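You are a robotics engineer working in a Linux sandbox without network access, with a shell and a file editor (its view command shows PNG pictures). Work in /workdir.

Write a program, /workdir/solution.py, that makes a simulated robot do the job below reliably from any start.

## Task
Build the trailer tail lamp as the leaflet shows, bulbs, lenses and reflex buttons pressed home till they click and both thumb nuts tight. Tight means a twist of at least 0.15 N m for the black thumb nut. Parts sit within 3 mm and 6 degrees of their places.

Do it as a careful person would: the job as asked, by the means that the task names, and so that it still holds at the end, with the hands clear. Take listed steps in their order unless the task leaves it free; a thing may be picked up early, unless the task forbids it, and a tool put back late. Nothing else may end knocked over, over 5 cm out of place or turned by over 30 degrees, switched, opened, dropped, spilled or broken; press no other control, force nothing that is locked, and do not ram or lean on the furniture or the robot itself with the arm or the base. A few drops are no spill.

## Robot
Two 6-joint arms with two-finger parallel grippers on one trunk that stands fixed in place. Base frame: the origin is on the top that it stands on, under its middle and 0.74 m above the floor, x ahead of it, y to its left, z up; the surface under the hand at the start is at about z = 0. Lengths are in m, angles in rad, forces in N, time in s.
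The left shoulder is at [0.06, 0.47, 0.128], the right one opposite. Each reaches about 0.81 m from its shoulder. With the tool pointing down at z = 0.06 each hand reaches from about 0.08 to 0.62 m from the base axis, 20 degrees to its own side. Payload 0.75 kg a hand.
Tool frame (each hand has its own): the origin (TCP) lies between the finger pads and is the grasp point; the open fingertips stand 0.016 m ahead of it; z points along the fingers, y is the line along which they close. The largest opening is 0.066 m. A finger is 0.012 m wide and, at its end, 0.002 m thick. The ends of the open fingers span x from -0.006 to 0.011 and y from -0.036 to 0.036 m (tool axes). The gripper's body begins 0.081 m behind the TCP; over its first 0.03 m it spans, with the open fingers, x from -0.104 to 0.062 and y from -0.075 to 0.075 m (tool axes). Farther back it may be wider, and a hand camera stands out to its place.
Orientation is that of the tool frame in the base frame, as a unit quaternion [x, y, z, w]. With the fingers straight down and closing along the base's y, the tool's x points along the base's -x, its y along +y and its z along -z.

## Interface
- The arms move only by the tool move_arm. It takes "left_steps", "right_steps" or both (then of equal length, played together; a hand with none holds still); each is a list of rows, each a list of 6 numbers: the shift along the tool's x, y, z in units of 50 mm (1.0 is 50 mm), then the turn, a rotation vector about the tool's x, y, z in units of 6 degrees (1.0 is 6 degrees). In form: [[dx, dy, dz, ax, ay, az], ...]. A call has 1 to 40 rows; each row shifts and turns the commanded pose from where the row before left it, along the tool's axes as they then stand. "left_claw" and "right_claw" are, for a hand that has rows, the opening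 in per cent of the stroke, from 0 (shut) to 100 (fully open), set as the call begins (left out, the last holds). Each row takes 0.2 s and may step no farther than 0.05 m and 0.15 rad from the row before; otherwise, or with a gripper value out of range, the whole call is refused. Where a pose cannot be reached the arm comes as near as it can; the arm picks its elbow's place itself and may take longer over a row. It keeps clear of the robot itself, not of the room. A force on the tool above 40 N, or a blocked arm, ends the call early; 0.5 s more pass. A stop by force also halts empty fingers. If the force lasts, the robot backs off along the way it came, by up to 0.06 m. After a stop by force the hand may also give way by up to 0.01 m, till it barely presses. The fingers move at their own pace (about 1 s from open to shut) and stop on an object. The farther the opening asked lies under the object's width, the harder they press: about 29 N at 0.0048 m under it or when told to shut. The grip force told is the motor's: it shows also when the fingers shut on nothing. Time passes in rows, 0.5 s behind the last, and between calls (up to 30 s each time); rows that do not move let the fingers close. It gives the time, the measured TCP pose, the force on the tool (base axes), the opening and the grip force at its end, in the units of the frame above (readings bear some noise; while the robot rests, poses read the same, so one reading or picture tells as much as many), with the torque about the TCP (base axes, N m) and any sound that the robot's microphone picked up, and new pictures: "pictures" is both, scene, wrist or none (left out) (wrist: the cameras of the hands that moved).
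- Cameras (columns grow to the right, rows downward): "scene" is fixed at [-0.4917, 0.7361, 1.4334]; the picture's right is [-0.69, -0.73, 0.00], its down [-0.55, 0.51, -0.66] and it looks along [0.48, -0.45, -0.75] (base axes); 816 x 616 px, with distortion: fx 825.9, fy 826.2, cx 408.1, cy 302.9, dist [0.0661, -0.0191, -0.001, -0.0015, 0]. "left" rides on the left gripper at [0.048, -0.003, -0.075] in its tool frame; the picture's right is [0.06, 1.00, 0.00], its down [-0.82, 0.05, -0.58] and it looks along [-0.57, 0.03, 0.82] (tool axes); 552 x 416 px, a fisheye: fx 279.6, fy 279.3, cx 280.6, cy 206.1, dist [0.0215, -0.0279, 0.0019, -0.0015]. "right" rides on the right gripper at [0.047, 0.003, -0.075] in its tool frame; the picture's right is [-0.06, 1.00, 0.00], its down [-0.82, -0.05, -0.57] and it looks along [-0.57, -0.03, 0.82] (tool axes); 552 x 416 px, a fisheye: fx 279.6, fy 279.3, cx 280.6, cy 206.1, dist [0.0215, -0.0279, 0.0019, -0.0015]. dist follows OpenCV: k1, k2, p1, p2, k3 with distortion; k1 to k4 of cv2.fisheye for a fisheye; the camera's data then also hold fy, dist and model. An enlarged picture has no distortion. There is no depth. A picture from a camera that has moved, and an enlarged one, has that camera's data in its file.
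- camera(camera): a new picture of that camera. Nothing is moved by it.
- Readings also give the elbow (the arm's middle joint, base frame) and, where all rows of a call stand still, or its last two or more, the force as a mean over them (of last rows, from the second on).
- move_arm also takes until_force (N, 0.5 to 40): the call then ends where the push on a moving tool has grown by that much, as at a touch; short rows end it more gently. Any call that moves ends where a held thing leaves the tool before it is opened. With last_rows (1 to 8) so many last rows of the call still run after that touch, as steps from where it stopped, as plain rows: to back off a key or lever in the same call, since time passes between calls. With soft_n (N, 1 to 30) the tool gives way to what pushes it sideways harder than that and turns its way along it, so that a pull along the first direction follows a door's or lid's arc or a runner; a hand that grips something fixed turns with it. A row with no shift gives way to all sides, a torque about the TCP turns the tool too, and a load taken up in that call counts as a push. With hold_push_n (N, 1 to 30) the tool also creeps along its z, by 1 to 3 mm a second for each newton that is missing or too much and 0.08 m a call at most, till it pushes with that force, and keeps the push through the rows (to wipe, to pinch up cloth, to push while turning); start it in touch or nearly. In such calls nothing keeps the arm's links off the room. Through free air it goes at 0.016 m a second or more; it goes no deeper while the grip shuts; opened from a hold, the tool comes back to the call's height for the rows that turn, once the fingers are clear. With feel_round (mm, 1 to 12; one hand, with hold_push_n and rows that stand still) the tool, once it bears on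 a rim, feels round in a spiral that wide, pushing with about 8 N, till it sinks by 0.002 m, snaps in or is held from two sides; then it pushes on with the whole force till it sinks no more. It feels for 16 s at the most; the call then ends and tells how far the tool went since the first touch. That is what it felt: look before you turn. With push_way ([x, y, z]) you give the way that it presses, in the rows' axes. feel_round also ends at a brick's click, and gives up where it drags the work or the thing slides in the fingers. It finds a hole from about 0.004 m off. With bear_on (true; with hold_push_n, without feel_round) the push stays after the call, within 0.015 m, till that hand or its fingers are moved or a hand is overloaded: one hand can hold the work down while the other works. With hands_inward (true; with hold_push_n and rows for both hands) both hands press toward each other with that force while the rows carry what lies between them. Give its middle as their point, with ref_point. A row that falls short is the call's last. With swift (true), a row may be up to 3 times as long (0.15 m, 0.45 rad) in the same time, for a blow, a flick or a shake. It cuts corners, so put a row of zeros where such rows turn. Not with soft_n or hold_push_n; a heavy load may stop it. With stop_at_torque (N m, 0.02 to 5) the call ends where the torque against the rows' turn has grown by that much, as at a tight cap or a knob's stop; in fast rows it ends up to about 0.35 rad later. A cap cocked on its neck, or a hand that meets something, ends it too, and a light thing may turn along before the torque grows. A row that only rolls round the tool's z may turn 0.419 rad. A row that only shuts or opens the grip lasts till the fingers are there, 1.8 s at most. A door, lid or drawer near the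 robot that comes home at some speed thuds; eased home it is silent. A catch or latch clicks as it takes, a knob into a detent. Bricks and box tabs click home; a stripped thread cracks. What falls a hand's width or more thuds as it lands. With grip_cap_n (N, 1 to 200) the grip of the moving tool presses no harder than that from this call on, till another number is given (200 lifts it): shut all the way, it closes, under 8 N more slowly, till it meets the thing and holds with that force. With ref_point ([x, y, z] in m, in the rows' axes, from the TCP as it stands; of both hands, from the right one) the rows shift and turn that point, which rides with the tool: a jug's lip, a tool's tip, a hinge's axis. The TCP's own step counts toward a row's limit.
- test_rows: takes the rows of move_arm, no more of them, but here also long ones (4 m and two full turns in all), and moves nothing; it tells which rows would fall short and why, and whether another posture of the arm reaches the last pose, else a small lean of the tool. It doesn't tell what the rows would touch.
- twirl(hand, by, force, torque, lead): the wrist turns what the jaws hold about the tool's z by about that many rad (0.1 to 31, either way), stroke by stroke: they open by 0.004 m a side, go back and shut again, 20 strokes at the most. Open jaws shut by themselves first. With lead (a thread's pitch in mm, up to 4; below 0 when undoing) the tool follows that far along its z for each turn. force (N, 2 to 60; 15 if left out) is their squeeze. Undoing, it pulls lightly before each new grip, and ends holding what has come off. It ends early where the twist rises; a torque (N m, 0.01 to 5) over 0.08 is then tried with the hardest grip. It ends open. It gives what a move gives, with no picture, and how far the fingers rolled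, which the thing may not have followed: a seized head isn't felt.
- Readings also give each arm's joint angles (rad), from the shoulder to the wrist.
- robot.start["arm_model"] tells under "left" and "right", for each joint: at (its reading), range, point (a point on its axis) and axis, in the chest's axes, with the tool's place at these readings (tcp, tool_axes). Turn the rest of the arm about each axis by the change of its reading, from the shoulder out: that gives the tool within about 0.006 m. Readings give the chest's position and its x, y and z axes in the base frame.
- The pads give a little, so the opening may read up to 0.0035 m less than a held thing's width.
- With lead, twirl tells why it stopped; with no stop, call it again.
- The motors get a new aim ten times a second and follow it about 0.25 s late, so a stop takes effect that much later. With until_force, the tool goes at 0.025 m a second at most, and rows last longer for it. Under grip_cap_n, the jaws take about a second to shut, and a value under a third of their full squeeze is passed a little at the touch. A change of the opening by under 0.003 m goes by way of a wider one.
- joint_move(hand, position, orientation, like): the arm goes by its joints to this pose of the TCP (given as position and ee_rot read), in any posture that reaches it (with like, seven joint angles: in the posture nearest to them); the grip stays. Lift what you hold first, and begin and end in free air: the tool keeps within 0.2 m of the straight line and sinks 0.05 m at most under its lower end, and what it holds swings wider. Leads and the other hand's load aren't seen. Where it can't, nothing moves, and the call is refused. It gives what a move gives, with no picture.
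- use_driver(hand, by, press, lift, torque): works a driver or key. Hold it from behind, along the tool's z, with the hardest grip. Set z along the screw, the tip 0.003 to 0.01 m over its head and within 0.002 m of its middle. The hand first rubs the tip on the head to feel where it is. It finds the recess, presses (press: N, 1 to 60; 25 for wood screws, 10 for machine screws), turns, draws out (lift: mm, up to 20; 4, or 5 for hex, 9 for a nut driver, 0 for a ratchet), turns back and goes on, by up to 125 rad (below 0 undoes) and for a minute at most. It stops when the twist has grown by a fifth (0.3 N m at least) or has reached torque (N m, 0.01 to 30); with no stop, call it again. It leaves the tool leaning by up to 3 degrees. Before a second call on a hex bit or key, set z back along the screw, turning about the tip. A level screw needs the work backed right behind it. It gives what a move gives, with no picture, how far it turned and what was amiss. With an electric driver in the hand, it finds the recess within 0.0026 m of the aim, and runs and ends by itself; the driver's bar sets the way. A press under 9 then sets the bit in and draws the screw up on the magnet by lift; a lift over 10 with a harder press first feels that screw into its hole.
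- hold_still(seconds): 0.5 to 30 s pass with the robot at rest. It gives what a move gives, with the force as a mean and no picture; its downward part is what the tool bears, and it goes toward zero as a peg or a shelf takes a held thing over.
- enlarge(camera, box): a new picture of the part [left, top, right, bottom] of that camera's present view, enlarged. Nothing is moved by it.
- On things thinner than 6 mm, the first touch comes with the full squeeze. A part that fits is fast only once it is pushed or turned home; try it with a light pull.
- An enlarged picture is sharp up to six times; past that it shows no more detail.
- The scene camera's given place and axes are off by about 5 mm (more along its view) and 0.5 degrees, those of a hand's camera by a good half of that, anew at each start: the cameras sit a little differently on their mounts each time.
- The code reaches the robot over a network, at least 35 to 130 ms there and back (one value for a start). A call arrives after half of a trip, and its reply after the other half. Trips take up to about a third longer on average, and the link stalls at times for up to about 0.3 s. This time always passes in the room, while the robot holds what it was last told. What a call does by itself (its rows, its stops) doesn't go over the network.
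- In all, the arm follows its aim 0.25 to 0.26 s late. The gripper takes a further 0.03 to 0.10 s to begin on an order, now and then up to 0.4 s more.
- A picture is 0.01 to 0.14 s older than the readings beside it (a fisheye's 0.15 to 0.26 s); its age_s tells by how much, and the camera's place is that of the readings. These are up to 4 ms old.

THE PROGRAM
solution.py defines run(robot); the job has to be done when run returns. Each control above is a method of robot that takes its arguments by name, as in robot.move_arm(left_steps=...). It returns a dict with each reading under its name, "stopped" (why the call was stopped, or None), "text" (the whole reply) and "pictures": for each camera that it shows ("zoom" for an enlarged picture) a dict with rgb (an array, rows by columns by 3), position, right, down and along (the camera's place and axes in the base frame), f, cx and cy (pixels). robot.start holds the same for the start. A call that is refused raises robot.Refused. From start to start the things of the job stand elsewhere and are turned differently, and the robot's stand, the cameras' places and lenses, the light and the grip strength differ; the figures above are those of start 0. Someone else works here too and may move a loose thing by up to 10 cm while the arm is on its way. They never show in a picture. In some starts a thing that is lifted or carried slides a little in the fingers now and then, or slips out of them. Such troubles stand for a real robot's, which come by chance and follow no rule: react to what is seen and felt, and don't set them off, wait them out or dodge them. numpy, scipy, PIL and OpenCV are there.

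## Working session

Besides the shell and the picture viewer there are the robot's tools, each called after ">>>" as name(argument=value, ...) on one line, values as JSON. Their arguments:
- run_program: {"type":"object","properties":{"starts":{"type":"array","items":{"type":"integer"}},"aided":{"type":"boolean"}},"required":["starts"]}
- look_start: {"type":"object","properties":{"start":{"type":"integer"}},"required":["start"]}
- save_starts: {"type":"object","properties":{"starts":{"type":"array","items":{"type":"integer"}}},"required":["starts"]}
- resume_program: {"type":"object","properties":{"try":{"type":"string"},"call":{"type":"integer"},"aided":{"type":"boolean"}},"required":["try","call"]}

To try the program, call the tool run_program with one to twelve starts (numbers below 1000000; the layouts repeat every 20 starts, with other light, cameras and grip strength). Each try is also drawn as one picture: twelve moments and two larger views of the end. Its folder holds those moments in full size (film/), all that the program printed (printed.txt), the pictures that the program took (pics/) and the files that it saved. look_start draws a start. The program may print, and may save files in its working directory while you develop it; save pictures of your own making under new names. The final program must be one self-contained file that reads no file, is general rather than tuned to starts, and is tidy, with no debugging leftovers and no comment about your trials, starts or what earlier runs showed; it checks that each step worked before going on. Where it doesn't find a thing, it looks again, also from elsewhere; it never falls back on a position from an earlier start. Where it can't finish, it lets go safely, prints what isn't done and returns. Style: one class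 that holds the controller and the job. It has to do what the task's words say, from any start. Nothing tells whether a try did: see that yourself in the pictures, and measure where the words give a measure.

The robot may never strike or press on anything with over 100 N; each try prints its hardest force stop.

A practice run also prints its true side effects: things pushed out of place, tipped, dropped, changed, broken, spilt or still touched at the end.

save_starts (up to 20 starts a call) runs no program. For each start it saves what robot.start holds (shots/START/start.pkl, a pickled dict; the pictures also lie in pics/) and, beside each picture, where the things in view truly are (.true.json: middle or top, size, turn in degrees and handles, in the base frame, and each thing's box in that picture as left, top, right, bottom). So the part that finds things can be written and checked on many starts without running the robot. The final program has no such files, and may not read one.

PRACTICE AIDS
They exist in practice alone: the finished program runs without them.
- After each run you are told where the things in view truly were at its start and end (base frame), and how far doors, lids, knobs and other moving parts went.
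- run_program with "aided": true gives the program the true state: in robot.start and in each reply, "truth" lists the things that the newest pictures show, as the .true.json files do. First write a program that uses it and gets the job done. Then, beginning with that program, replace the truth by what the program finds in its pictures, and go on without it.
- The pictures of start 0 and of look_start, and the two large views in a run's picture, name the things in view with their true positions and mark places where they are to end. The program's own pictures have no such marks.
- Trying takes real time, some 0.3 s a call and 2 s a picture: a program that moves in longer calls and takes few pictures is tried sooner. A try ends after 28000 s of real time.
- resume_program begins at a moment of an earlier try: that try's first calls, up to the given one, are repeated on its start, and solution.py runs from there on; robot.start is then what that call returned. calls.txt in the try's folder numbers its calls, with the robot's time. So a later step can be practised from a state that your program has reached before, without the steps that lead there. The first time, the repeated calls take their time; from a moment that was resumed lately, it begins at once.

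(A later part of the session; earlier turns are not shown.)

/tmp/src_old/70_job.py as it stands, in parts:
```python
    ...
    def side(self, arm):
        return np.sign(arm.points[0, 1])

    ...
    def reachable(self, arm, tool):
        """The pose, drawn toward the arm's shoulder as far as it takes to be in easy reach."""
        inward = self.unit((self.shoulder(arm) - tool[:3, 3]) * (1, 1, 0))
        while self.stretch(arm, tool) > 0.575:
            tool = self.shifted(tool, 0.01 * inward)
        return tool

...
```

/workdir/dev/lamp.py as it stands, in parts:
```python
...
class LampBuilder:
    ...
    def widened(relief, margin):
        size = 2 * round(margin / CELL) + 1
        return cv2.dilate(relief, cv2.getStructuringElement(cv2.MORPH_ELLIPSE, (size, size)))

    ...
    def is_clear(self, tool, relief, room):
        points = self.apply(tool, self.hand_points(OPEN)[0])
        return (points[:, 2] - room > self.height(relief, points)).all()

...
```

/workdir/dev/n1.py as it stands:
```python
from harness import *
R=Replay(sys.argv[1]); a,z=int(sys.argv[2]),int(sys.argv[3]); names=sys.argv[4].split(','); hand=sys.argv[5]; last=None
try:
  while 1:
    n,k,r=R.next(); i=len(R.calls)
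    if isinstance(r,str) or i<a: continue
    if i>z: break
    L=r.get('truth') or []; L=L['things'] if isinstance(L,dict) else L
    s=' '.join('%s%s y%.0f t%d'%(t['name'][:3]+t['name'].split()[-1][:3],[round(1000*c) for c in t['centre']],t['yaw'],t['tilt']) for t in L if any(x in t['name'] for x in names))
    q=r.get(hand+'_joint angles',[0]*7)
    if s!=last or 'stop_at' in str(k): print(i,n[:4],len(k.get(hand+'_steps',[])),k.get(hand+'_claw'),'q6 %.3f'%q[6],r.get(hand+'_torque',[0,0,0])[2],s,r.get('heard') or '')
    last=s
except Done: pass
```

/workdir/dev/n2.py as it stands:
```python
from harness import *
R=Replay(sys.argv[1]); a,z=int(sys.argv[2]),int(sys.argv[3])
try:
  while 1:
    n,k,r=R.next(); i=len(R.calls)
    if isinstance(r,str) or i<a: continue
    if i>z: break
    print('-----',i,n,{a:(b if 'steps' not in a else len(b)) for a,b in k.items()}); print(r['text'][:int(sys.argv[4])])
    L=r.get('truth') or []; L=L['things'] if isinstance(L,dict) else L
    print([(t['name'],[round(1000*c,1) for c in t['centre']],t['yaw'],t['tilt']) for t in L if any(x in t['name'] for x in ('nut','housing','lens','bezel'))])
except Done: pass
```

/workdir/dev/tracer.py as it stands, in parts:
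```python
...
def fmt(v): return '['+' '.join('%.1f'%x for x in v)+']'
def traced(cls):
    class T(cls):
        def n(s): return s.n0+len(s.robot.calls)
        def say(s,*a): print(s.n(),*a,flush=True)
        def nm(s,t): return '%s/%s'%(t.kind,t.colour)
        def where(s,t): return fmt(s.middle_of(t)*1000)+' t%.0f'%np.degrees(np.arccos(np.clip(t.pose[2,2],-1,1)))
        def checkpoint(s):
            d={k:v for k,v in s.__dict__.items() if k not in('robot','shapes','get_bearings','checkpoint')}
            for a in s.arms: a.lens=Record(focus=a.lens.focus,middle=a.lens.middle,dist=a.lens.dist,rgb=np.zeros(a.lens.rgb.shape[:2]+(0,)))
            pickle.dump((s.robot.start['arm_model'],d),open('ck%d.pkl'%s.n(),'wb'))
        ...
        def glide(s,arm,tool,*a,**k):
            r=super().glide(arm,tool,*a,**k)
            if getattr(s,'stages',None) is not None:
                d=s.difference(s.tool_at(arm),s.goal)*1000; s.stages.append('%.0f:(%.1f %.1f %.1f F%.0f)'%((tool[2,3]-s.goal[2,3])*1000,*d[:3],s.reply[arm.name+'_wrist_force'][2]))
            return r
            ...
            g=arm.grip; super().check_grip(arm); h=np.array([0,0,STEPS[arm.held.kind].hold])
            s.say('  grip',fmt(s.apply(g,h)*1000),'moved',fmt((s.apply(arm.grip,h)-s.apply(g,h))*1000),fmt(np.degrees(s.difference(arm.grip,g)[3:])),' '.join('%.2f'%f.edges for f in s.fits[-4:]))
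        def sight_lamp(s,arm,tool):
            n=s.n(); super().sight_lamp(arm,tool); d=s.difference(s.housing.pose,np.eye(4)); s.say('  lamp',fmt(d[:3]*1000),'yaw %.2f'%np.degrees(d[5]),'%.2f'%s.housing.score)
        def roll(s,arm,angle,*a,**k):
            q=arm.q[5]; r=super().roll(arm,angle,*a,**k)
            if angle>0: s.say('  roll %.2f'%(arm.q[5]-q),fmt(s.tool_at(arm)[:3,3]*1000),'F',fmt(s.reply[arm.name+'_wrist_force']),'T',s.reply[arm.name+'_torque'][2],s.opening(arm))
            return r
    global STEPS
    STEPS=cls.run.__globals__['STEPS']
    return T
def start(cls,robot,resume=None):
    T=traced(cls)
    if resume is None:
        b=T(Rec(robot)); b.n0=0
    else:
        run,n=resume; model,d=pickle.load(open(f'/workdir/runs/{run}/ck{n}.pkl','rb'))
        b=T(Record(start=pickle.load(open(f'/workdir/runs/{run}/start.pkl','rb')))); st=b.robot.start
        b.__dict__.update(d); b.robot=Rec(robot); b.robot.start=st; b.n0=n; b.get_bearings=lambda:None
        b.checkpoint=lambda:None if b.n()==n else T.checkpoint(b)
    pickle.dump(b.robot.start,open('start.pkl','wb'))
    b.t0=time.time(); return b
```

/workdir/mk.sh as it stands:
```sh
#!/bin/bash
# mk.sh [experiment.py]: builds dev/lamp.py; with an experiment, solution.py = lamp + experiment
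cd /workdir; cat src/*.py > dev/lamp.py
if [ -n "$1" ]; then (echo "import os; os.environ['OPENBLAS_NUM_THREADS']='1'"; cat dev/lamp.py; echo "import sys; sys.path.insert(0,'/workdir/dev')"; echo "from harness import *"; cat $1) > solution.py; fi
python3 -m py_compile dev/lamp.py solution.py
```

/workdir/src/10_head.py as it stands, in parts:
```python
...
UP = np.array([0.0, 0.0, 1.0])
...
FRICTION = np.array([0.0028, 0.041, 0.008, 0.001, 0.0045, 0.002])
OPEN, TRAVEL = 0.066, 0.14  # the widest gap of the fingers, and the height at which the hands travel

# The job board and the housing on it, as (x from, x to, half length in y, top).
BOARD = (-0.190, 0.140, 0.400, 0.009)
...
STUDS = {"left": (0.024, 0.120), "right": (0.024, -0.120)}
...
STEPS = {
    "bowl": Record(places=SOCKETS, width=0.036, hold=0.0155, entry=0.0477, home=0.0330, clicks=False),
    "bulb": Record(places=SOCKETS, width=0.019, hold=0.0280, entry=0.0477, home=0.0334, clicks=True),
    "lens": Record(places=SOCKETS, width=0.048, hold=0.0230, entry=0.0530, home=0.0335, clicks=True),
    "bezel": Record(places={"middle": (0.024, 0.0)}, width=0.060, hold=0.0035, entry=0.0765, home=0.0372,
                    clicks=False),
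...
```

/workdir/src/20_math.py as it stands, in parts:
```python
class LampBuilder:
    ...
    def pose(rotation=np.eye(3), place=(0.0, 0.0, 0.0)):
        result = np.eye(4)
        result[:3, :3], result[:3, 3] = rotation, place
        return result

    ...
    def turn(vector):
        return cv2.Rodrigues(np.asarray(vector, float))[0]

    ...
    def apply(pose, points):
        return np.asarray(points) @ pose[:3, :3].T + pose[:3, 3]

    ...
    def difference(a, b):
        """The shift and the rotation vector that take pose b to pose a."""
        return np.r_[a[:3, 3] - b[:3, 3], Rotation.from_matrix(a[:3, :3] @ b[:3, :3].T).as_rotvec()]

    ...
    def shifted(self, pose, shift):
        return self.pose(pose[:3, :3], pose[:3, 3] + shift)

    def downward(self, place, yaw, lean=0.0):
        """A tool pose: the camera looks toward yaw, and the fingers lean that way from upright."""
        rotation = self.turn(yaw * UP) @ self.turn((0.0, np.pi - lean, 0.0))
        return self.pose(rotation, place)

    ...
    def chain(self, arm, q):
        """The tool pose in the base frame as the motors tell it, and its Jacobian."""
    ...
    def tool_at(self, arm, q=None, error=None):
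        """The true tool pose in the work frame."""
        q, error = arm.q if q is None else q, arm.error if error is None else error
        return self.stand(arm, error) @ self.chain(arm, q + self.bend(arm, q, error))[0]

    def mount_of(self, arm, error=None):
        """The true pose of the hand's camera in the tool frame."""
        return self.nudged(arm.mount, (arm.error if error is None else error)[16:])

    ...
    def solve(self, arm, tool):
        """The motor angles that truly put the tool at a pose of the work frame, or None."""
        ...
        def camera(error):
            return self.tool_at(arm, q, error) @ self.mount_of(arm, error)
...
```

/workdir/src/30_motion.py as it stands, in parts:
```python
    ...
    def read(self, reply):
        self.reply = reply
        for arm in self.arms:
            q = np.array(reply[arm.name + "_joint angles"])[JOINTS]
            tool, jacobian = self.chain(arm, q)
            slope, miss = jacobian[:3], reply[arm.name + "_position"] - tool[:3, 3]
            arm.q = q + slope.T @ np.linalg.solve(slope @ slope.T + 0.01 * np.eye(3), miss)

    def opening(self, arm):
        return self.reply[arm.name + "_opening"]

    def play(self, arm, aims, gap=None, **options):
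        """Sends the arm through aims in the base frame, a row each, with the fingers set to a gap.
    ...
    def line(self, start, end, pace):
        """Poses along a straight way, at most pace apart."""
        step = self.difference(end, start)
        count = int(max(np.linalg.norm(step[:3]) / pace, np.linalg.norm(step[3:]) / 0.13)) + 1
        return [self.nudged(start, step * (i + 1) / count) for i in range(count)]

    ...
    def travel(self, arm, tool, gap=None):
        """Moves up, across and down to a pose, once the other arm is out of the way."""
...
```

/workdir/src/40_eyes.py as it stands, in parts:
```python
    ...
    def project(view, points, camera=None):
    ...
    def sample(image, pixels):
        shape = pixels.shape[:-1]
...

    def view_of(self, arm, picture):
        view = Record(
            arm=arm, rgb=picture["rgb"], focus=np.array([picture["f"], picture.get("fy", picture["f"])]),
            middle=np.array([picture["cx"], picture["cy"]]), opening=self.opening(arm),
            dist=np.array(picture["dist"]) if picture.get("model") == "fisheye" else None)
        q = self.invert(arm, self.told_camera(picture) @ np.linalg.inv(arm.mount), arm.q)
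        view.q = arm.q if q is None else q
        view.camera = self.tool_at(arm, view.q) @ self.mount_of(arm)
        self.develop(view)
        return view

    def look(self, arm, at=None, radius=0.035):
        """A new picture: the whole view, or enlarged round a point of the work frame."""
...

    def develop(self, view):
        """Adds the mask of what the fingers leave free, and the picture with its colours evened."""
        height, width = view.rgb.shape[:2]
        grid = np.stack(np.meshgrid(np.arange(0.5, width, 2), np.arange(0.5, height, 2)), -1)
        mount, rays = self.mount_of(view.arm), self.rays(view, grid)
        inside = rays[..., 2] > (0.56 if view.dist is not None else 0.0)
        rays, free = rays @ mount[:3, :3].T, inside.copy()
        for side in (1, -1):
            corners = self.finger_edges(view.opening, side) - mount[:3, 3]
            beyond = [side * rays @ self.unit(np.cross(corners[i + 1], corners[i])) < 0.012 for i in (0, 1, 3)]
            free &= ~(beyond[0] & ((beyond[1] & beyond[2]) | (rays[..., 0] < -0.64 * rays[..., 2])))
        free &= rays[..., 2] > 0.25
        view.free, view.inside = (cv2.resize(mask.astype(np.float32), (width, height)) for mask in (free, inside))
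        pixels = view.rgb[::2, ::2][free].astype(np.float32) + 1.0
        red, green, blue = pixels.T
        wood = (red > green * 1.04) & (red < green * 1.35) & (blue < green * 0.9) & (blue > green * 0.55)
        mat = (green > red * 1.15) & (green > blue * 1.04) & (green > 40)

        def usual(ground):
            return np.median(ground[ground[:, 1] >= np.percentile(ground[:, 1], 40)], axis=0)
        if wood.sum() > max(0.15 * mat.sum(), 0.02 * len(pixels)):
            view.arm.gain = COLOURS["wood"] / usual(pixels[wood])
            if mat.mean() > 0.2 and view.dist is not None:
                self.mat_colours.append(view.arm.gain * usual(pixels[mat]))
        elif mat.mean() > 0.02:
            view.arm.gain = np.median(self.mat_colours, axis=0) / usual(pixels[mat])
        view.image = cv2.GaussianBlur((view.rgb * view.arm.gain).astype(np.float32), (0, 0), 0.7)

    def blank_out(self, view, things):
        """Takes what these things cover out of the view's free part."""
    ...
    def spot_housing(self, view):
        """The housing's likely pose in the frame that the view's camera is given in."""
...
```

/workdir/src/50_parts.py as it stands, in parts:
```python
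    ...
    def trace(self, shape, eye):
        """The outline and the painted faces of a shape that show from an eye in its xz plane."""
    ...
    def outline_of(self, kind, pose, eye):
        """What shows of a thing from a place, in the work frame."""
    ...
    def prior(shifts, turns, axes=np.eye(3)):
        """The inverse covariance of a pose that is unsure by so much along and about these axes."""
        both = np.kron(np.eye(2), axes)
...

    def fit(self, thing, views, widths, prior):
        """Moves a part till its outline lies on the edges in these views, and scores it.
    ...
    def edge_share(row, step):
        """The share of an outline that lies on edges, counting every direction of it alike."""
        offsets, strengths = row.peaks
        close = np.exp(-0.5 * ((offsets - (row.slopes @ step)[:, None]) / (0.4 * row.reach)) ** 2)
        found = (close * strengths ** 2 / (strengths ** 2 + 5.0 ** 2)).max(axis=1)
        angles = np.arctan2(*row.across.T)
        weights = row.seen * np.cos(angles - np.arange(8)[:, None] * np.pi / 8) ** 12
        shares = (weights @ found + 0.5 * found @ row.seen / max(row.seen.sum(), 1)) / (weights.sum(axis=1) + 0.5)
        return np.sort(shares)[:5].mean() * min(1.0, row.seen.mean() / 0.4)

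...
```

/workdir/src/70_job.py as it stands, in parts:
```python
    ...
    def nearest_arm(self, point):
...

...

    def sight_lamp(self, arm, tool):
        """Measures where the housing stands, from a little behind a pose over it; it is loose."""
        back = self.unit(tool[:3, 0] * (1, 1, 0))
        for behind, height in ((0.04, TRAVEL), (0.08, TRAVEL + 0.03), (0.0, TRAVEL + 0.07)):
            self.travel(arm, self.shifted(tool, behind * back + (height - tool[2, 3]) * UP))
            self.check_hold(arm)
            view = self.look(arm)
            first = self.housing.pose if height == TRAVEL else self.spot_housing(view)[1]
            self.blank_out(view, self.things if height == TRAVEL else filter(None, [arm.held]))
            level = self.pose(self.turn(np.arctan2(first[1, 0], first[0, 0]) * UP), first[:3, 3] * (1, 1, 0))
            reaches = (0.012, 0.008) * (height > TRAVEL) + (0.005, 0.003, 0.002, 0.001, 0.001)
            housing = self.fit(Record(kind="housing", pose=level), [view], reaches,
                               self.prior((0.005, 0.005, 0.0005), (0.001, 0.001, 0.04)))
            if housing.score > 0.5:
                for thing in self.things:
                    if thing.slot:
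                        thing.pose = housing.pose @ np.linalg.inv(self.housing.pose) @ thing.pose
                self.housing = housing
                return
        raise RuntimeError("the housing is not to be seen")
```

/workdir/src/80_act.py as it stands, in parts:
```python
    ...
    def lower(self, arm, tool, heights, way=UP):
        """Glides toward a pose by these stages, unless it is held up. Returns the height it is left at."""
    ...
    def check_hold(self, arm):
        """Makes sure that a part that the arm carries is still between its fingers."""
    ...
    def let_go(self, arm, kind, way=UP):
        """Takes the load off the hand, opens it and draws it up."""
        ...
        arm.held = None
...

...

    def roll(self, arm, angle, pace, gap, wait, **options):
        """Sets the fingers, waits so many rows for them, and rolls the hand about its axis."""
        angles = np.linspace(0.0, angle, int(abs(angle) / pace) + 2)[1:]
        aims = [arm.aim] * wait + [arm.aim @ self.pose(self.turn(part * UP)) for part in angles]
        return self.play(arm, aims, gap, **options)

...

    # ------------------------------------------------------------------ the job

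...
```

```bash
cd /workdir/dev && python3 n2.py ../runs/025_start0 601 601 2500 | tail -12; python3 n2.py ../runs/025_start0 604 604 2500 | tail -22;  ls ../runs/025_start0 | grep -v ^ck; grep -c pop ../runs/025_start0/printed.txt; grep HEARD ../runs/025_start0/printed.txt; grep -l pop ../runs/*/printed.txt; cat ../shots/0/pics/000_scene.true.json | head -60
```

```text
right_ee_rot: [-0.484, 0.875, -0.01, -0.005]
right_wrist_force: [-0.6, -0.3, 0.6]
right_torque: [0.0, 0.02, 0.12]
right_opening: 0.0236
right_grasp_force: 28.9
right_joint angles: [0.635, 0.368, 0.0, 1.618, -0.021, 1.168, -0.368]
right_elbow: [0.1919, -0.373, 0.386]
right joints allow a turn about the tool's z of: [3.316, -2.618]
chest position: [-0.0, 0.0001, 0.1277]
chest axes: [[1.0, 0.0, 0.0], [0.0, 1.0, 0.0], [0.0, 0.0, 1.0]]
heard: pop
[('lamp bezel', [418.0, -89.0, 39.0], -93.0, 0), ('amber lens', [422.0, -17.0, 55.0], 132.0, 0), ('red lens', [418.0, -89.0, 55.0], 151.0, 0), ('frosted white lens', [414.0, -161.0, 55.0], 104.0, 0), ('black thumb nut', [537.0, -137.0, 17.0], -7.0, 0), ('black thumb nut', [412.0, -210.0, 49.0], 134.0, 0), ('tail lamp housing', [394.0, -88.0, 32.0], -93.0, 0)]
time_s: 887.0
left_position: [0.271, 0.4917, 0.1952]
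left_ee_rot: [-0.004, 0.999, -0.021, -0.033]
left_wrist_force: [0.5, -0.3, 0.4]
left_torque: [0.0, 0.0, 0.0]
left_opening: 0.0276
left_grasp_force: 0.1
left_joint angles: [-0.134, -0.435, 0.0, 2.108, 0.033, 1.539, -0.127]
left_elbow: [-0.012, 0.4599, 0.4248]
right_position: [0.4129, -0.2145, 0.0657]
right_ee_rot: [0.783, -0.622, 0.008, 0.008]
right_wrist_force: [-3.1, -2.6, -0.2]
right_torque: [0.16, -0.29, -0.2]
right_opening: 0.0236
right_grasp_force: 28.8
right_joint angles: [0.635, 0.368, 0.0, 1.616, -0.021, 1.169, -1.155]
right_elbow: [0.1919, -0.373, 0.386]
right joints allow a turn about the tool's z of: [4.189, -1.745]
chest position: [-0.0, 0.0001, 0.1277]
chest axes: [[1.0, 0.0, 0.0], [0.0, 1.0, 0.0], [0.0, 0.0, 1.0]]
stopped in row 6 (right hand): the torque grew by the amount asked; the commanded pose is now the measured one
[('lamp bezel', [418.0, -89.0, 39.0], -93.0, 0), ('amber lens', [422.0, -17.0, 55.0], 132.0, 0), ('red lens', [418.0, -89.0, 55.0], 151.0, 0), ('frosted white lens', [414.0, -161.0, 55.0], 104.0, 0), ('black thumb nut', [537.0, -137.0, 17.0], -7.0, 0), ('black thumb nut', [412.0, -210.0, 49.0], 117.0, 0), ('tail lamp housing', [394.0, -88.0, 32.0], -93.0, 0)]
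calls.pkl
calls.txt
film
film.png
pics
printed.txt
solution.py
start.pkl
1
193   HEARD snap
243   HEARD snap
295   HEARD snap
322   HEARD snap
349   HEARD snap
378   HEARD snap
601   HEARD pop
../runs/020_start5/printed.txt
../runs/025_start0/printed.txt
{"time_s": 0.0, "things": [{"name": "silver reflector bowl", "centre": [0.381, 0.308, 0.019], "size": [0.036, 0.036, 0.02], "yaw": -125.0, "tilt": 0, "foot_top_z": [0.009, 0.029], "box": [258, 409, 277, 430]}, {"name": "silver reflector bowl", "centre": [0.521, -0.067, 0.019], "size": [0.036, 0.036, 0.02], "yaw": 47.0, "tilt": 0, "foot_top_z": [0.009, 0.029], "box": [360, 284, 370, 297]}, {"name": "silver reflector bowl", "centre": [0.553, 0.242, 0.015], "size": [0.036, 0.036, 0.02], "yaw": 81.0, "tilt": 19, "foot_top_z": [-0.001, 0.031], "box": [235, 345, 254, 363]}, {"name": "lamp bezel", "centre": [0.275, -0.085, 0.023], "size": [0.266, 0.06, 0.004], "yaw": -90.0, "tilt": 0, "foot_top_z": [0.021, 0.025], "box": [396, 310, 485, 379]}, {"name": "orange bulb", "centre": [0.522, 0.122, 0.028], "size": [0.019, 0.019, 0.037], "yaw": 124.0, "tilt": 0, "foot_top_z": [0.009, 0.046], "box": [292, 322, 301, 337]}, {"name": "amber lens", "centre": [0.649, -0.346, 0.022], "size": [0.054, 0.054, 0.043], "yaw": 99.0, "tilt": 0, "foot_top_z": [0.0, 0.043], "box": [404, 194, 422, 219]}, {"name": "red bulb", "centre": [0.24, 0.153, 0.028], "size": [0.019, 0.019, 0.037], "yaw": 104.0, "tilt": 0, "foot_top_z": [0.009, 0.046], "box": [366, 407, 376, 423]}, {"name": "red lens", "centre": [0.371, -0.415, 0.031], "size": [0.054, 0.054, 0.043], "yaw": 117.0, "tilt": 0, "foot_top_z": [0.009, 0.052], "box": [499, 234, 522, 260]}, {"name": "white bulb", "centre": [0.274, 0.196, 0.028], "size": [0.019, 0.019, 0.037], "yaw": -52.0, "tilt": 0, "foot_top_z":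 [0.009, 0.046], "box": [339, 409, 349, 425]}, {"name": "frosted white lens", "centre": [0.386, -0.318, 0.031], "size": [0.054, 0.054, 0.043], "yaw": 91.0, "tilt": 0, "foot_top_z": [0.009, 0.052], "box": [468, 250, 490, 277]}, {"name": "black thumb nut", "centre": [0.537, -0.137, 0.017], "size": [0.025, 0.025, 0.016], "yaw": -7.0, "tilt": 0, "foot_top_z": [0.009, 0.025]}, {"name": "red reflex button", "centre": [0.265, 0.083, 0.019], "size": [0.034, 0.034, 0.019], "yaw": -86.0, "tilt": 0, "foot_top_z": [0.009, 0.028], "box": [380, 383, 397, 398]}, {"name": "black thumb nut", "centre": [0.533, -0.308, 0.017], "size": [0.025, 0.025, 0.016], "yaw": 116.0, "tilt": 0, "foot_top_z": [0.009, 0.025], "box": [428, 231, 438, 241]}, {"name": "red reflex button", "centre": [0.304, 0.274, 0.019], "size": [0.034, 0.034, 0.019], "yaw": -81.0, "tilt": 0, "foot_top_z": [0.009, 0.028]}, {"name": "tail lamp housing", "centre": [0.4, -0.085, 0.032], "size": [0.28, 0.124, 0.046], "yaw": -90.0, "tilt": 0, "foot_top_z": [0.009, 0.055], "box": [346, 268, 466, 365]}, {"name": "tail lamp job board", "centre": [0.375, -0.085, 0.011], "size": [0.8, 0.33, 0.021], "yaw": -90.0, "tilt": 0, "foot_top_z": [0.0, 0.021], "box": [220, 207, 581, 481]}]}
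```

```bash
cd /workdir/dev && python3 n1.py ../runs/025_start0 595 800 nut,housing right | cut -c1-200; grep -B3 -A3 pop ../runs/020_start5/printed.txt | cut -c1-200; sed -n '1,3p' ../runs/025_start0/calls.txt | cut -c1-200
```

```text
595 move 10 0.0 q6 -0.351 0.03 blanut[537, -137, 17] y-7 t0 blanut[412, -210, 49] y-100 t0 taihou[394, -88, 32] y-93 t0 
598 move 10 0.0 q6 -0.356 0.02 blanut[537, -137, 17] y-7 t0 blanut[412, -210, 49] y-162 t0 taihou[394, -88, 32] y-93 t0 
599 move 1 None q6 -0.354 0.03 blanut[537, -137, 17] y-7 t0 blanut[412, -210, 49] y-163 t0 taihou[394, -88, 32] y-93 t0 
601 move 10 0.0 q6 -0.368 0.12 blanut[537, -137, 17] y-7 t0 blanut[412, -210, 49] y134 t0 taihou[394, -88, 32] y-93 t0 pop
604 move 10 0.0 q6 -1.155 -0.2 blanut[537, -137, 17] y-7 t0 blanut[412, -210, 49] y117 t0 taihou[394, -88, 32] y-93 t0 
620 move 7 0.0 q6 -1.119 -0.22 blanut[537, -137, 17] y-7 t0 blanut[412, -210, 49] y117 t0 taihou[394, -88, 32] y-93 t0 
622 move 3 56.96969696969697 q6 -1.127 0.01 blanut[537, -137, 17] y-7 t0 blanut[412, -210, 49] y118 t0 taihou[394, -88, 32] y-93 t0 
636 move 7 0.0 q6 -1.098 -0.22 blanut[537, -137, 17] y-7 t0 blanut[412, -210, 49] y117 t0 taihou[394, -88, 32] y-93 t0 
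637 move 1 None q6 -1.108 -0.2 blanut[537, -137, 17] y-7 t0 blanut[412, -210, 49] y118 t0 taihou[394, -88, 32] y-93 t0 
652 move 7 0.0 q6 -1.319 -0.13 blanut[537, -137, 17] y-7 t0 blanut[412, -210, 49] y122 t0 taihou[394, -88, 32] y-93 t0 
653 move 1 None q6 -1.325 -0.09 blanut[537, -137, 17] y-7 t0 blanut[412, -210, 49] y123 t0 taihou[394, -88, 32] y-93 t0 
668 move 7 0.0 q6 -1.117 -0.19 blanut[537, -137, 17] y-7 t0 blanut[412, -210, 49] y118 t0 taihou[394, -88, 32] y-93 t0 
684 move 7 0.0 q6 -1.154 -0.19 blanut[537, -137, 17] y-7 t0 blanut[412, -210, 49] y118 t0 taihou[394, -88, 32] y-93 t0 
685 move 1 None q6 -1.159 -0.09 blanut[537, -137, 17] y-7 t0 blanut[412, -210, 49] y119 t0 taihou[394, -88, 32] y-93 t0 
700 move 7 0.0 q6 -1.054 -0.21 blanut[537, -137, 17] y-7 t0 blanut[412, -210, 49] y116 t0 taihou[394, -88, 32] y-93 t0 
701 move 1 None q6 -1.061 -0.17 blanut[537, -137, 17] y-7 t0 blanut[412, -210, 49] y117 t0 taihou[394, -88, 32] y-93 t0 
716 move 7 0.0 q6 -1.129 -0.21 blanut[537, -137, 17] y-7 t0 blanut[412, -210, 49] y118 t0 taihou[394, -88, 32] y-93 t0 
732 move 7 0.0 q6 -1.100 -0.18 blanut[537, -137, 17] y-7 t0 blanut[412, -210, 49] y116 t0 taihou[394, -88, 32] y-93 t0 
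733 move 1 None q6 -1.107 -0.16 blanut[537, -137, 17] y-7 t0 blanut[412, -210, 49] y117 t0 taihou[394, -88, 32] y-93 t0 
748 move 7 0.0 q6 -1.063 -0.22 blanut[537, -137, 17] y-7 t0 blanut[412, -210, 49] y116 t0 taihou[394, -88, 32] y-93 t0 
764 move 7 0.0 q6 -1.091 -0.21 blanut[537, -137, 17] y-7 t0 blanut[412, -210, 49] y117 t0 taihou[394, -88, 32] y-93 t0 
780 move 7 0.0 q6 -1.051 -0.18 blanut[537, -137, 17] y-7 t0 blanut[412, -210, 49] y116 t0 taihou[394, -88, 32] y-93 t0 
796 move 7 0.0 q6 -1.152 -0.2 blanut[537, -137, 17] y-7 t0 blanut[412, -210, 49] y119 t0 taihou[394, -88, 32] y-93 t0 
307 in [ -0.02   0.12 -10.16] F [-0.4  0.6 14.3] op 0.024 20.3 None None
308 in [  0.08   0.25 -10.67] F [ 0.   1.1 14.1] op 0.024 20.5 None None
309 in [  0.07   0.68 -11.62] F [-1.   0.6 14.4] op 0.024 20.2 None None
311 twirl [-3.77  4.92 -8.98] F [-1.4 -1.2 -1.4] op 0.024 13.9 it has come off its thread and is still held pop
   >> ['heard: pop', 'fingers rolled: 1.763', 'strokes: 3', 'stopped: it has come off its thread and is still held']
[0.95 0.38 1.59 0.04 1.14 1.79] [0.01, 0.01, 0.05]
313 twirl [ -6.34   5.2  -29.29] F [-2.3 -2.4  1. ] op 0.0264 13.1 it has come off its thread and is still held None
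   >> ['fingers rolled: 0.873', 'strokes: 3', 'stopped: it has come off its thread and is still held']
1 0.8 s joint_move
2 1.7 s joint_move
3 4.3 s move_arm
```

```bash
cd /workdir && python3 - <<'E'
import re
p='src/80_act.py'; s=open(p).read()
a=s.index('    def roll(self'); b=s.index('    # ------------------------------------------------------------------ the job')
s=s[:a]+'''    def rolled(self, tool, angles):
        return [tool @ self.pose(self.turn(angle * UP)) for angle in angles]

    def twist(self, arm):
        return self.reply[arm.name + "_torque"][2]

    def wrench(self, arm, start):
        """Grips a nut and turns it on by small steps till it resists enough. Returns the twist reached."""
        self.play(arm, [start] * 5, 0.0)
        twists = []
        for aim in self.rolled(start, np.arange(0.1, STROKE + 0.01, 0.1)):
            self.play(arm, [aim] * 4)
            twists.append(self.twist(arm))
            if min(twists[-2:]) > 0.23 or twists[-1] > 0.28:
                break
        return np.mean(twists[-2:])

    def tighten(self, nut):
        """Runs a nut down its stud by short strokes that keep the fingers off the lens, till it is tight."""
        arm, gap = self.nearest_arm(nut.pose[:3, 3]), STEPS["nut"].width + 0.006

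        def over_nut():
            yaw = np.arctan2(*self.housing.pose[1::-1, 0]) - self.side(arm) * np.pi / 2 + STROKE / 2
            return self.downward(self.apply(self.housing.pose, (*STUDS[nut.slot[1]], 0.064)), yaw)

        self.sight_lamp(arm, over_nut())
        self.glide(arm, self.shifted(over_nut(), 0.055 * UP), 0.02, gap + 0.003)
        self.lower(arm, over_nut(), (0.035, 0.02, 0.008, 0.0))
        start, twists = arm.aim, []
        bearing_down, snug = self.shifted(start, -0.0015 * UP), False
        for _ in range(60):
            if snug:
                twists.append(self.wrench(arm, start))
                nut.done = twists[-1] > 0.22 or (len(twists) > 1 and min(twists[-2:]) > 0.17)
                snug = twists[-1] > 0.1
            else:
                aims = [start] * 3 + self.rolled(bearing_down, np.linspace(0.0, STROKE, 8)[1:])
                snug = not self.play(arm, aims, 0.0, stop_at_torque=0.13) or self.twist(arm) > 0.13
            if nut.done or len(twists) > 6 or abs(self.opening(arm) - STEPS["nut"].width) > 0.004:
                break
            angle = self.difference(arm.aim, start)[3:] @ start[:3, 2]
            aims = self.line(arm.aim, self.rolled(start, [angle])[0], 0.02)
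            self.play(arm, aims + self.rolled(start, np.linspace(angle, 0.0, 5)), gap)
        self.let_go(arm, "nut")

'''+s[b:]
open(p,'w').write(s)
p='src/10_head.py'; s=open(p).read()
s=s.replace("# The job board and","STROKE = 1.2  # how far the fingers can turn a thumb nut beside its lens, in rad\n\n# The job board and",1).replace("hands travel\n\nSTROKE","hands travel\nSTROKE")
open(p,'w').write(s)

# vantage by visibility
p='src/40_eyes.py'; s=open(p).read()
s=s.replace('''    def develop(self, view):
        """Adds the mask of what the fingers leave free, and the picture with its colours evened."""
        height''','''    def mask_fingers(self, view):
        """Adds the masks of what the lens shows well, and of what the fingers leave free of that."""
        height''')
s=s.replace('''        pixels = view.rgb[::2, ::2][free].astype(np.float32) + 1.0
''','''
    def develop(self, view):
        """Adds the picture with its colours evened by those of the board or the mat."""
        pixels = view.rgb[::2, ::2][view.free[::2, ::2] > 0.5].astype(np.float32) + 1.0
''')
s=s.replace('''        self.develop(view)
''','''        self.mask_fingers(view)
        self.develop(view)
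''')
open(p,'w').write(s)
p='src/50_parts.py'; s=open(p).read()
s=s.replace("min(1.0, row.seen.mean() / 0.4)","min(1.0, row.seen.sum() / min(0.4 * len(found), 60))")
open(p,'w').write(s)
p='src/70_job.py'; s=open(p).read()
a=s.index('    def sight_lamp(self')
s=s[:a]+'''    def vantages(self, arm, tool):
        """Poses near one over the housing, first those from which it is best measured past the hand."""
        view = Record(**{**vars(arm.lens), "opening": self.opening(arm),
                         "camera": self.tool_at(arm) @ self.mount_of(arm)})
        self.mask_fingers(view)
        self.blank_out(view, filter(None, [arm.held]))
        free, ranked = view.free, []
        seated = [thing for thing in self.things if thing.slot]
        relief = self.widened(self.relief([thing for thing in self.things if thing is not arm.held]), 0.02)
        for x, y in itertools.product((-0.09, -0.05, -0.01, 0.03), (-0.06, 0.0, 0.06)):
            shift = tool[:3, :3] @ (x, y, 0.0) * (1, 1, 0) + (TRAVEL - tool[2, 3]) * UP
            vantage = self.reachable(arm, self.shifted(tool, shift))
            if not self.is_clear(vantage, relief, 0.015) or self.solve(arm, vantage) is None:
                continue
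            view.camera, view.free = vantage @ self.mount_of(arm), free
            self.blank_out(view, seated)
            outline = self.outline_of("housing", self.housing.pose, view.camera[:3, 3])
            seen = self.sample(view.free, self.project(view, outline.points)[None])[0] > 0.99
            points, normals = outline.points[seen], np.cross(outline.tangents[seen], UP)
            slopes = np.c_[normals[:, :2], np.cross(points - tool[:3, 3], normals)[:, 2] / 0.1]
            slopes *= 0.18 / np.linalg.norm(points - view.camera[:3, 3], axis=1, keepdims=True)
            blur = np.trace(np.linalg.inv(slopes.T @ slopes + 0.1 * np.eye(3)))
            ranked.append((blur + 2.0 * np.linalg.norm((vantage - tool)[:2, 3]), vantage))
        return [vantage for _, vantage in sorted(ranked, key=lambda entry: entry[0])]

    def sight_lamp(self, arm, tool):
        """Measures where the housing stands, from near a pose over it; the housing is loose."""
        for attempt, vantage in enumerate(self.vantages(arm, tool)[:4]):
            self.travel(arm, self.shifted(vantage, 0.02 * attempt * UP))
            self.check_hold(arm)
            view = self.look(arm)
            self.blank_out(view, filter(None, [arm.held]))
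            first = self.housing.pose if attempt < 2 else self.spot_housing(view)[1]
            self.blank_out(view, [thing for thing in self.things if attempt < 2])
            level = self.pose(self.turn(np.arctan2(first[1, 0], first[0, 0]) * UP), first[:3, 3] * (1, 1, 0))
            reaches = (0.012, 0.008) * (attempt > 0) + (0.005, 0.003, 0.002, 0.001, 0.001)
            housing = self.fit(Record(kind="housing", pose=level), [view], reaches,
                               self.prior((0.005, 0.005, 0.0005), (0.001, 0.001, 0.04)))
            if housing.score > 0.6:
                for thing in self.things:
                    if thing.slot:
                        thing.pose = housing.pose @ np.linalg.inv(self.housing.pose) @ thing.pose
                self.housing = housing
                return
        raise RuntimeError("the housing is not to be seen")
'''
open(p,'w').write(s)

p='dev/tracer.py'; s=open(p).read()
s=s.replace("print(s.n(),*a,flush=True)","print(s.n(),*a,file=LOG[0],flush=True)")
s=s.replace("def traced(cls):","LOG=[None]\ndef traced(cls):")
a=s.index("        def roll(s"); b=s.index("    global STEPS")
s=s[:a]+'''        def play(s,arm,aims,gap=None,**k):
            q=arm.q[5]; r=super().play(arm,aims,gap,**k)
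            if 'stop_at_torque' in k: s.say('  roll %.2f'%(arm.q[5]-q),fmt(s.tool_at(arm)[:3,3]*1000),'F',fmt(s.reply[arm.name+'_wrist_force']),'T',s.twist(arm),s.opening(arm))
            if getattr(s,'tw',None) is not None: s.tw.append('%.2f/%.2f'%(s.twist(arm),10.4*s.difference(arm.aim,s.chain(arm,arm.q)[0])[3:]@arm.aim[:3,2]))
            return r
        def wrench(s,arm,start):
            s.tw=[]; r=super().wrench(arm,start); s.say('  wrench',' '.join(s.tw),'->%.2f'%r); s.tw=None; return r
'''+s[b:]
s=s.replace("    T=traced(cls)\n","    T=traced(cls); LOG[0]=open('trace.txt','w')\n")
s=s.replace("'yaw %.2f'%np.degrees(d[5]),'%.2f'%s.housing.score)","'yaw %.2f'%np.degrees(d[5]),'%.2f'%s.housing.score,'from',fmt((s.tool_at(arm)-tool)[:2,3]*1000),'calls',s.n()-n)")
open(p,'w').write(s)
E
cat > exp/r.py <<'E'
def run(robot):
    import tracer; tracer.start(LampBuilder,robot,('025_start0',439)).run()
E
./mk.sh exp/r.py; ls runs/025_start0/ck* | tr '\n' ' '; sed -n 15,22p src/10_head.py
```

```text
runs/025_start0/ck1007.pkl runs/025_start0/ck1023.pkl runs/025_start0/ck1039.pkl runs/025_start0/ck1055.pkl runs/025_start0/ck1071.pkl runs/025_start0/ck1087.pkl runs/025_start0/ck1103.pkl runs/025_start0/ck1119.pkl runs/025_start0/ck1135.pkl runs/025_start0/ck1151.pkl runs/025_start0/ck116.pkl runs/025_start0/ck1167.pkl runs/025_start0/ck1183.pkl runs/025_start0/ck1199.pkl runs/025_start0/ck1215.pkl runs/025_start0/ck1231.pkl runs/025_start0/ck1247.pkl runs/025_start0/ck1263.pkl runs/025_start0/ck1279.pkl runs/025_start0/ck1295.pkl runs/025_start0/ck140.pkl runs/025_start0/ck168.pkl runs/025_start0/ck196.pkl runs/025_start0/ck218.pkl runs/025_start0/ck246.pkl runs/025_start0/ck270.pkl runs/025_start0/ck298.pkl runs/025_start0/ck325.pkl runs/025_start0/ck352.pkl runs/025_start0/ck381.pkl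 runs/025_start0/ck410.pkl runs/025_start0/ck439.pkl runs/025_start0/ck552.pkl runs/025_start0/ck607.pkl runs/025_start0/ck62.pkl runs/025_start0/ck623.pkl runs/025_start0/ck639.pkl runs/025_start0/ck655.pkl runs/025_start0/ck671.pkl runs/025_start0/ck687.pkl runs/025_start0/ck703.pkl runs/025_start0/ck719.pkl runs/025_start0/ck735.pkl runs/025_start0/ck751.pkl runs/025_start0/ck767.pkl runs/025_start0/ck783.pkl runs/025_start0/ck799.pkl runs/025_start0/ck815.pkl runs/025_start0/ck831.pkl runs/025_start0/ck847.pkl runs/025_start0/ck863.pkl runs/025_start0/ck879.pkl runs/025_start0/ck88.pkl runs/025_start0/ck895.pkl runs/025_start0/ck911.pkl runs/025_start0/ck927.pkl runs/025_start0/ck943.pkl runs/025_start0/ck959.pkl runs/025_start0/ck975.pkl runs/025_start0/ck991.pkl JOINTS = [0, 1, 3, 4, 5, 6]  # the third of the seven readings is no joint
# How far each joint trails its aim, in rad; the shoulder's figures are for each metre of reach.
SAG = np.array([0.0002, -0.051, -0.006, 0.0, -0.001, 0.0])
FRICTION = np.array([0.0028, 0.041, 0.008, 0.001, 0.0045, 0.002])
OPEN, TRAVEL = 0.066, 0.14  # the widest gap of the fingers, and the height at which the hands travel
STROKE = 1.2  # how far the fingers can turn a thumb nut beside its lens, in rad

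# The job board and the housing on it, as (x from, x to, half length in y, top).
```

>>> resume_program(try="025_start0", call=439, aided=true)

```text
start 0: the program crashed; ended at 624 s after 0 calls; force stops 0; side effects: none; picture: runs/026_start0/film.png
truly, at the start (base frame, m): silver reflector bowl middle [0.381, 0.308, 0.019], turned -125.0 degrees; silver reflector bowl middle [0.521, -0.067, 0.019], turned 47.0 degrees; silver reflector bowl middle [0.553, 0.242, 0.015], turned 81.0 degrees; lamp bezel middle [0.275, -0.085, 0.023], turned -90.0 degrees; orange bulb middle [0.522, 0.122, 0.028], turned 124.0 degrees; amber lens middle [0.649, -0.346, 0.022], turned 99.0 degrees; red bulb middle [0.24, 0.153, 0.028], turned 104.0 degrees; red lens middle [0.371, -0.415, 0.031], turned 117.0 degrees; white bulb middle [0.274, 0.196, 0.028], turned -52.0 degrees; frosted white lens middle [0.386, -0.318, 0.031], turned 91.0 degrees; black thumb nut middle [0.537, -0.137, 0.017], turned -7.0 degrees; red reflex button middle [0.265, 0.083, 0.019], turned -86.0 degrees; black thumb nut middle [0.533, -0.308, 0.017], turned 116.0 degrees; red reflex button middle [0.304, 0.274, 0.019], turned -81.0 degrees; tail lamp housing middle [0.4, -0.085, 0.032], turned -90.0 degrees; tail lamp job board middle [0.375, -0.085, 0.011], turned -90.0 degrees
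truly, at the end (base frame, m): silver reflector bowl middle [0.424, -0.012, 0.043], turned -154.0 degrees; silver reflector bowl middle [0.424, -0.157, 0.043], turned 44.0 degrees; lamp bezel middle [0.424, -0.085, 0.039], turned -90.0 degrees; orange bulb middle [0.424, -0.013, 0.052], turned 117.0 degrees; amber lens middle [0.424, -0.013, 0.055], turned 135.0 degrees; red bulb middle [0.424, -0.085, 0.052], turned 56.0 degrees; red lens middle [0.424, -0.085, 0.055], turned 154.0 degrees; white bulb middle [0.424, -0.157, 0.052], turned -119.0 degrees; frosted white lens middle [0.424, -0.157, 0.055], turned 107.0 degrees; black thumb nut middle [0.537, -0.137, 0.017], turned -7.0 degrees; red reflex button middle [0.265, 0.083, 0.019], turned -86.0 degrees; black thumb nut middle [0.424, -0.206, 0.055], turned 167.0 degrees; red reflex button middle [0.304, 0.274, 0.019], turned -81.0 degrees; tail lamp housing middle [0.4, -0.085, 0.032], turned -90.0 degrees; tail lamp job board middle [0.375, -0.085, 0.011], turned -90.0 degrees; tail lamp leaflet middle [0.665, -0.085, 0.133], turned -90.0 degrees
Traceback (most recent call last):
  File "solution.py", line 1672, in run
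    import tracer; tracer.start(LampBuilder,robot,('025_start0',439)).run()
                   ~~~~~~~~~~~~~~~~~~~~~~~~~~~~~~~~~~~~~~~~~~~~~~~~~~~~~~^^
  File "solution.py", line 1656, in run
    self.advance()
    ~~~~~~~~~~~~^^
  File "/workdir/dev/tracer.py", line 19, in advance
    s.checkpoint(); s.say('== advance',s.open_slots()[0],'t=%.0f'%s.reply['time_s'],'real %.0f'%(time.time()-s.t0)); return super().advance()
                                                                                                                            ~~~~~~~~~~~~~~~^^
  File "solution.py", line 1640, in advance
    return self.tighten(thing)
           ~~~~~~~~~~~~^^^^^^^
  File "solution.py", line 1589, in tighten
    self.sight_lamp(arm, over_nut())
    ~~~~~~~~~~~~~~~^^^^^^^^^^^^^^^^^
  File "/workdir/dev/tracer.py", line 64, in sight_lamp
    n=s.n(); super().sight_lamp(arm,tool); d=s.difference(s.housing.pose,np.eye(4)); s.say('  lamp',fmt(d[:3]*1000),'yaw %.2f'%np.degrees(d[5]),'%.2f'%s.housing.score,'from',fmt((s.tool_at(arm)-tool)[:2,3]*1000),'calls',s.n()-n)
             ~~~~~~~~~~~~~~~~~~^^^^^^^^^^
  File "solution.py", line 1402, in sight_lamp
    for attempt, vantage in enumerate(self.vantages(arm, tool)[:4]):
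                                      ~~~~~~~~~~~~~^^^^^^^^^^^
  File "solution.py", line 1379, in vantages
    self.mask_fingers(view)
    ~~~~~~~~~~~~~~~~~^^^^^^
  File "solution.py", line 468, in mask_fingers
    mount, rays = self.mount_of(view.arm), self.rays(view, grid)
                                ^^^^^^^^
AttributeError: 'types.SimpleNamespace' object has no attribute 'arm'
```

```bash
cd /workdir && python3 - <<'E'
p='dev/tracer.py'; s=open(p).read()
s=s.replace("b.__dict__.update(d); b.robot","b.__dict__.update(d); [setattr(a.lens,'arm',a) for a in b.arms]; b.robot")
s=s.replace("a.lens=Record(focus","a.lens=Record(arm=a,focus")
open(p,'w').write(s)
E
./mk.sh exp/r.py
```

```text
(no output)
```

>>> resume_program(try="025_start0", call=439, aided=true)

```text
start 0: the program ran to its end; ended at 1257 s after 362 calls; force stops 0; side effects: none; picture: runs/027_start0/film.png
truly, at the start (base frame, m): silver reflector bowl middle [0.381, 0.308, 0.019], turned -125.0 degrees; silver reflector bowl middle [0.521, -0.067, 0.019], turned 47.0 degrees; silver reflector bowl middle [0.553, 0.242, 0.015], turned 81.0 degrees; lamp bezel middle [0.275, -0.085, 0.023], turned -90.0 degrees; orange bulb middle [0.522, 0.122, 0.028], turned 124.0 degrees; amber lens middle [0.649, -0.346, 0.022], turned 99.0 degrees; red bulb middle [0.24, 0.153, 0.028], turned 104.0 degrees; red lens middle [0.371, -0.415, 0.031], turned 117.0 degrees; white bulb middle [0.274, 0.196, 0.028], turned -52.0 degrees; frosted white lens middle [0.386, -0.318, 0.031], turned 91.0 degrees; black thumb nut middle [0.537, -0.137, 0.017], turned -7.0 degrees; red reflex button middle [0.265, 0.083, 0.019], turned -86.0 degrees; black thumb nut middle [0.533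, -0.308, 0.017], turned 116.0 degrees; red reflex button middle [0.304, 0.274, 0.019], turned -81.0 degrees; tail lamp housing middle [0.4, -0.085, 0.032], turned -90.0 degrees; tail lamp job board middle [0.375, -0.085, 0.011], turned -90.0 degrees
truly, at the end (base frame, m): lamp bezel middle [0.425, -0.086, 0.039], turned -91.0 degrees; amber lens middle [0.426, -0.015, 0.055], turned 134.0 degrees; red lens middle [0.425, -0.087, 0.055], turned 154.0 degrees; frosted white lens middle [0.424, -0.159, 0.055], turned 106.0 degrees; black thumb nut middle [0.426, 0.034, 0.049], turned -27.0 degrees; red reflex button middle [0.362, 0.03, 0.028], turned -67.0 degrees; black thumb nut middle [0.424, -0.208, 0.049], turned 114.0 degrees; red reflex button middle [0.36, -0.202, 0.028], turned -111.0 degrees; green grease pot middle [0.365, 0.855, 0.028], turned -90.0 degrees; spares board middle [0.26, 0.895, 0.005], turned -90.0 degrees
Not done: []
```

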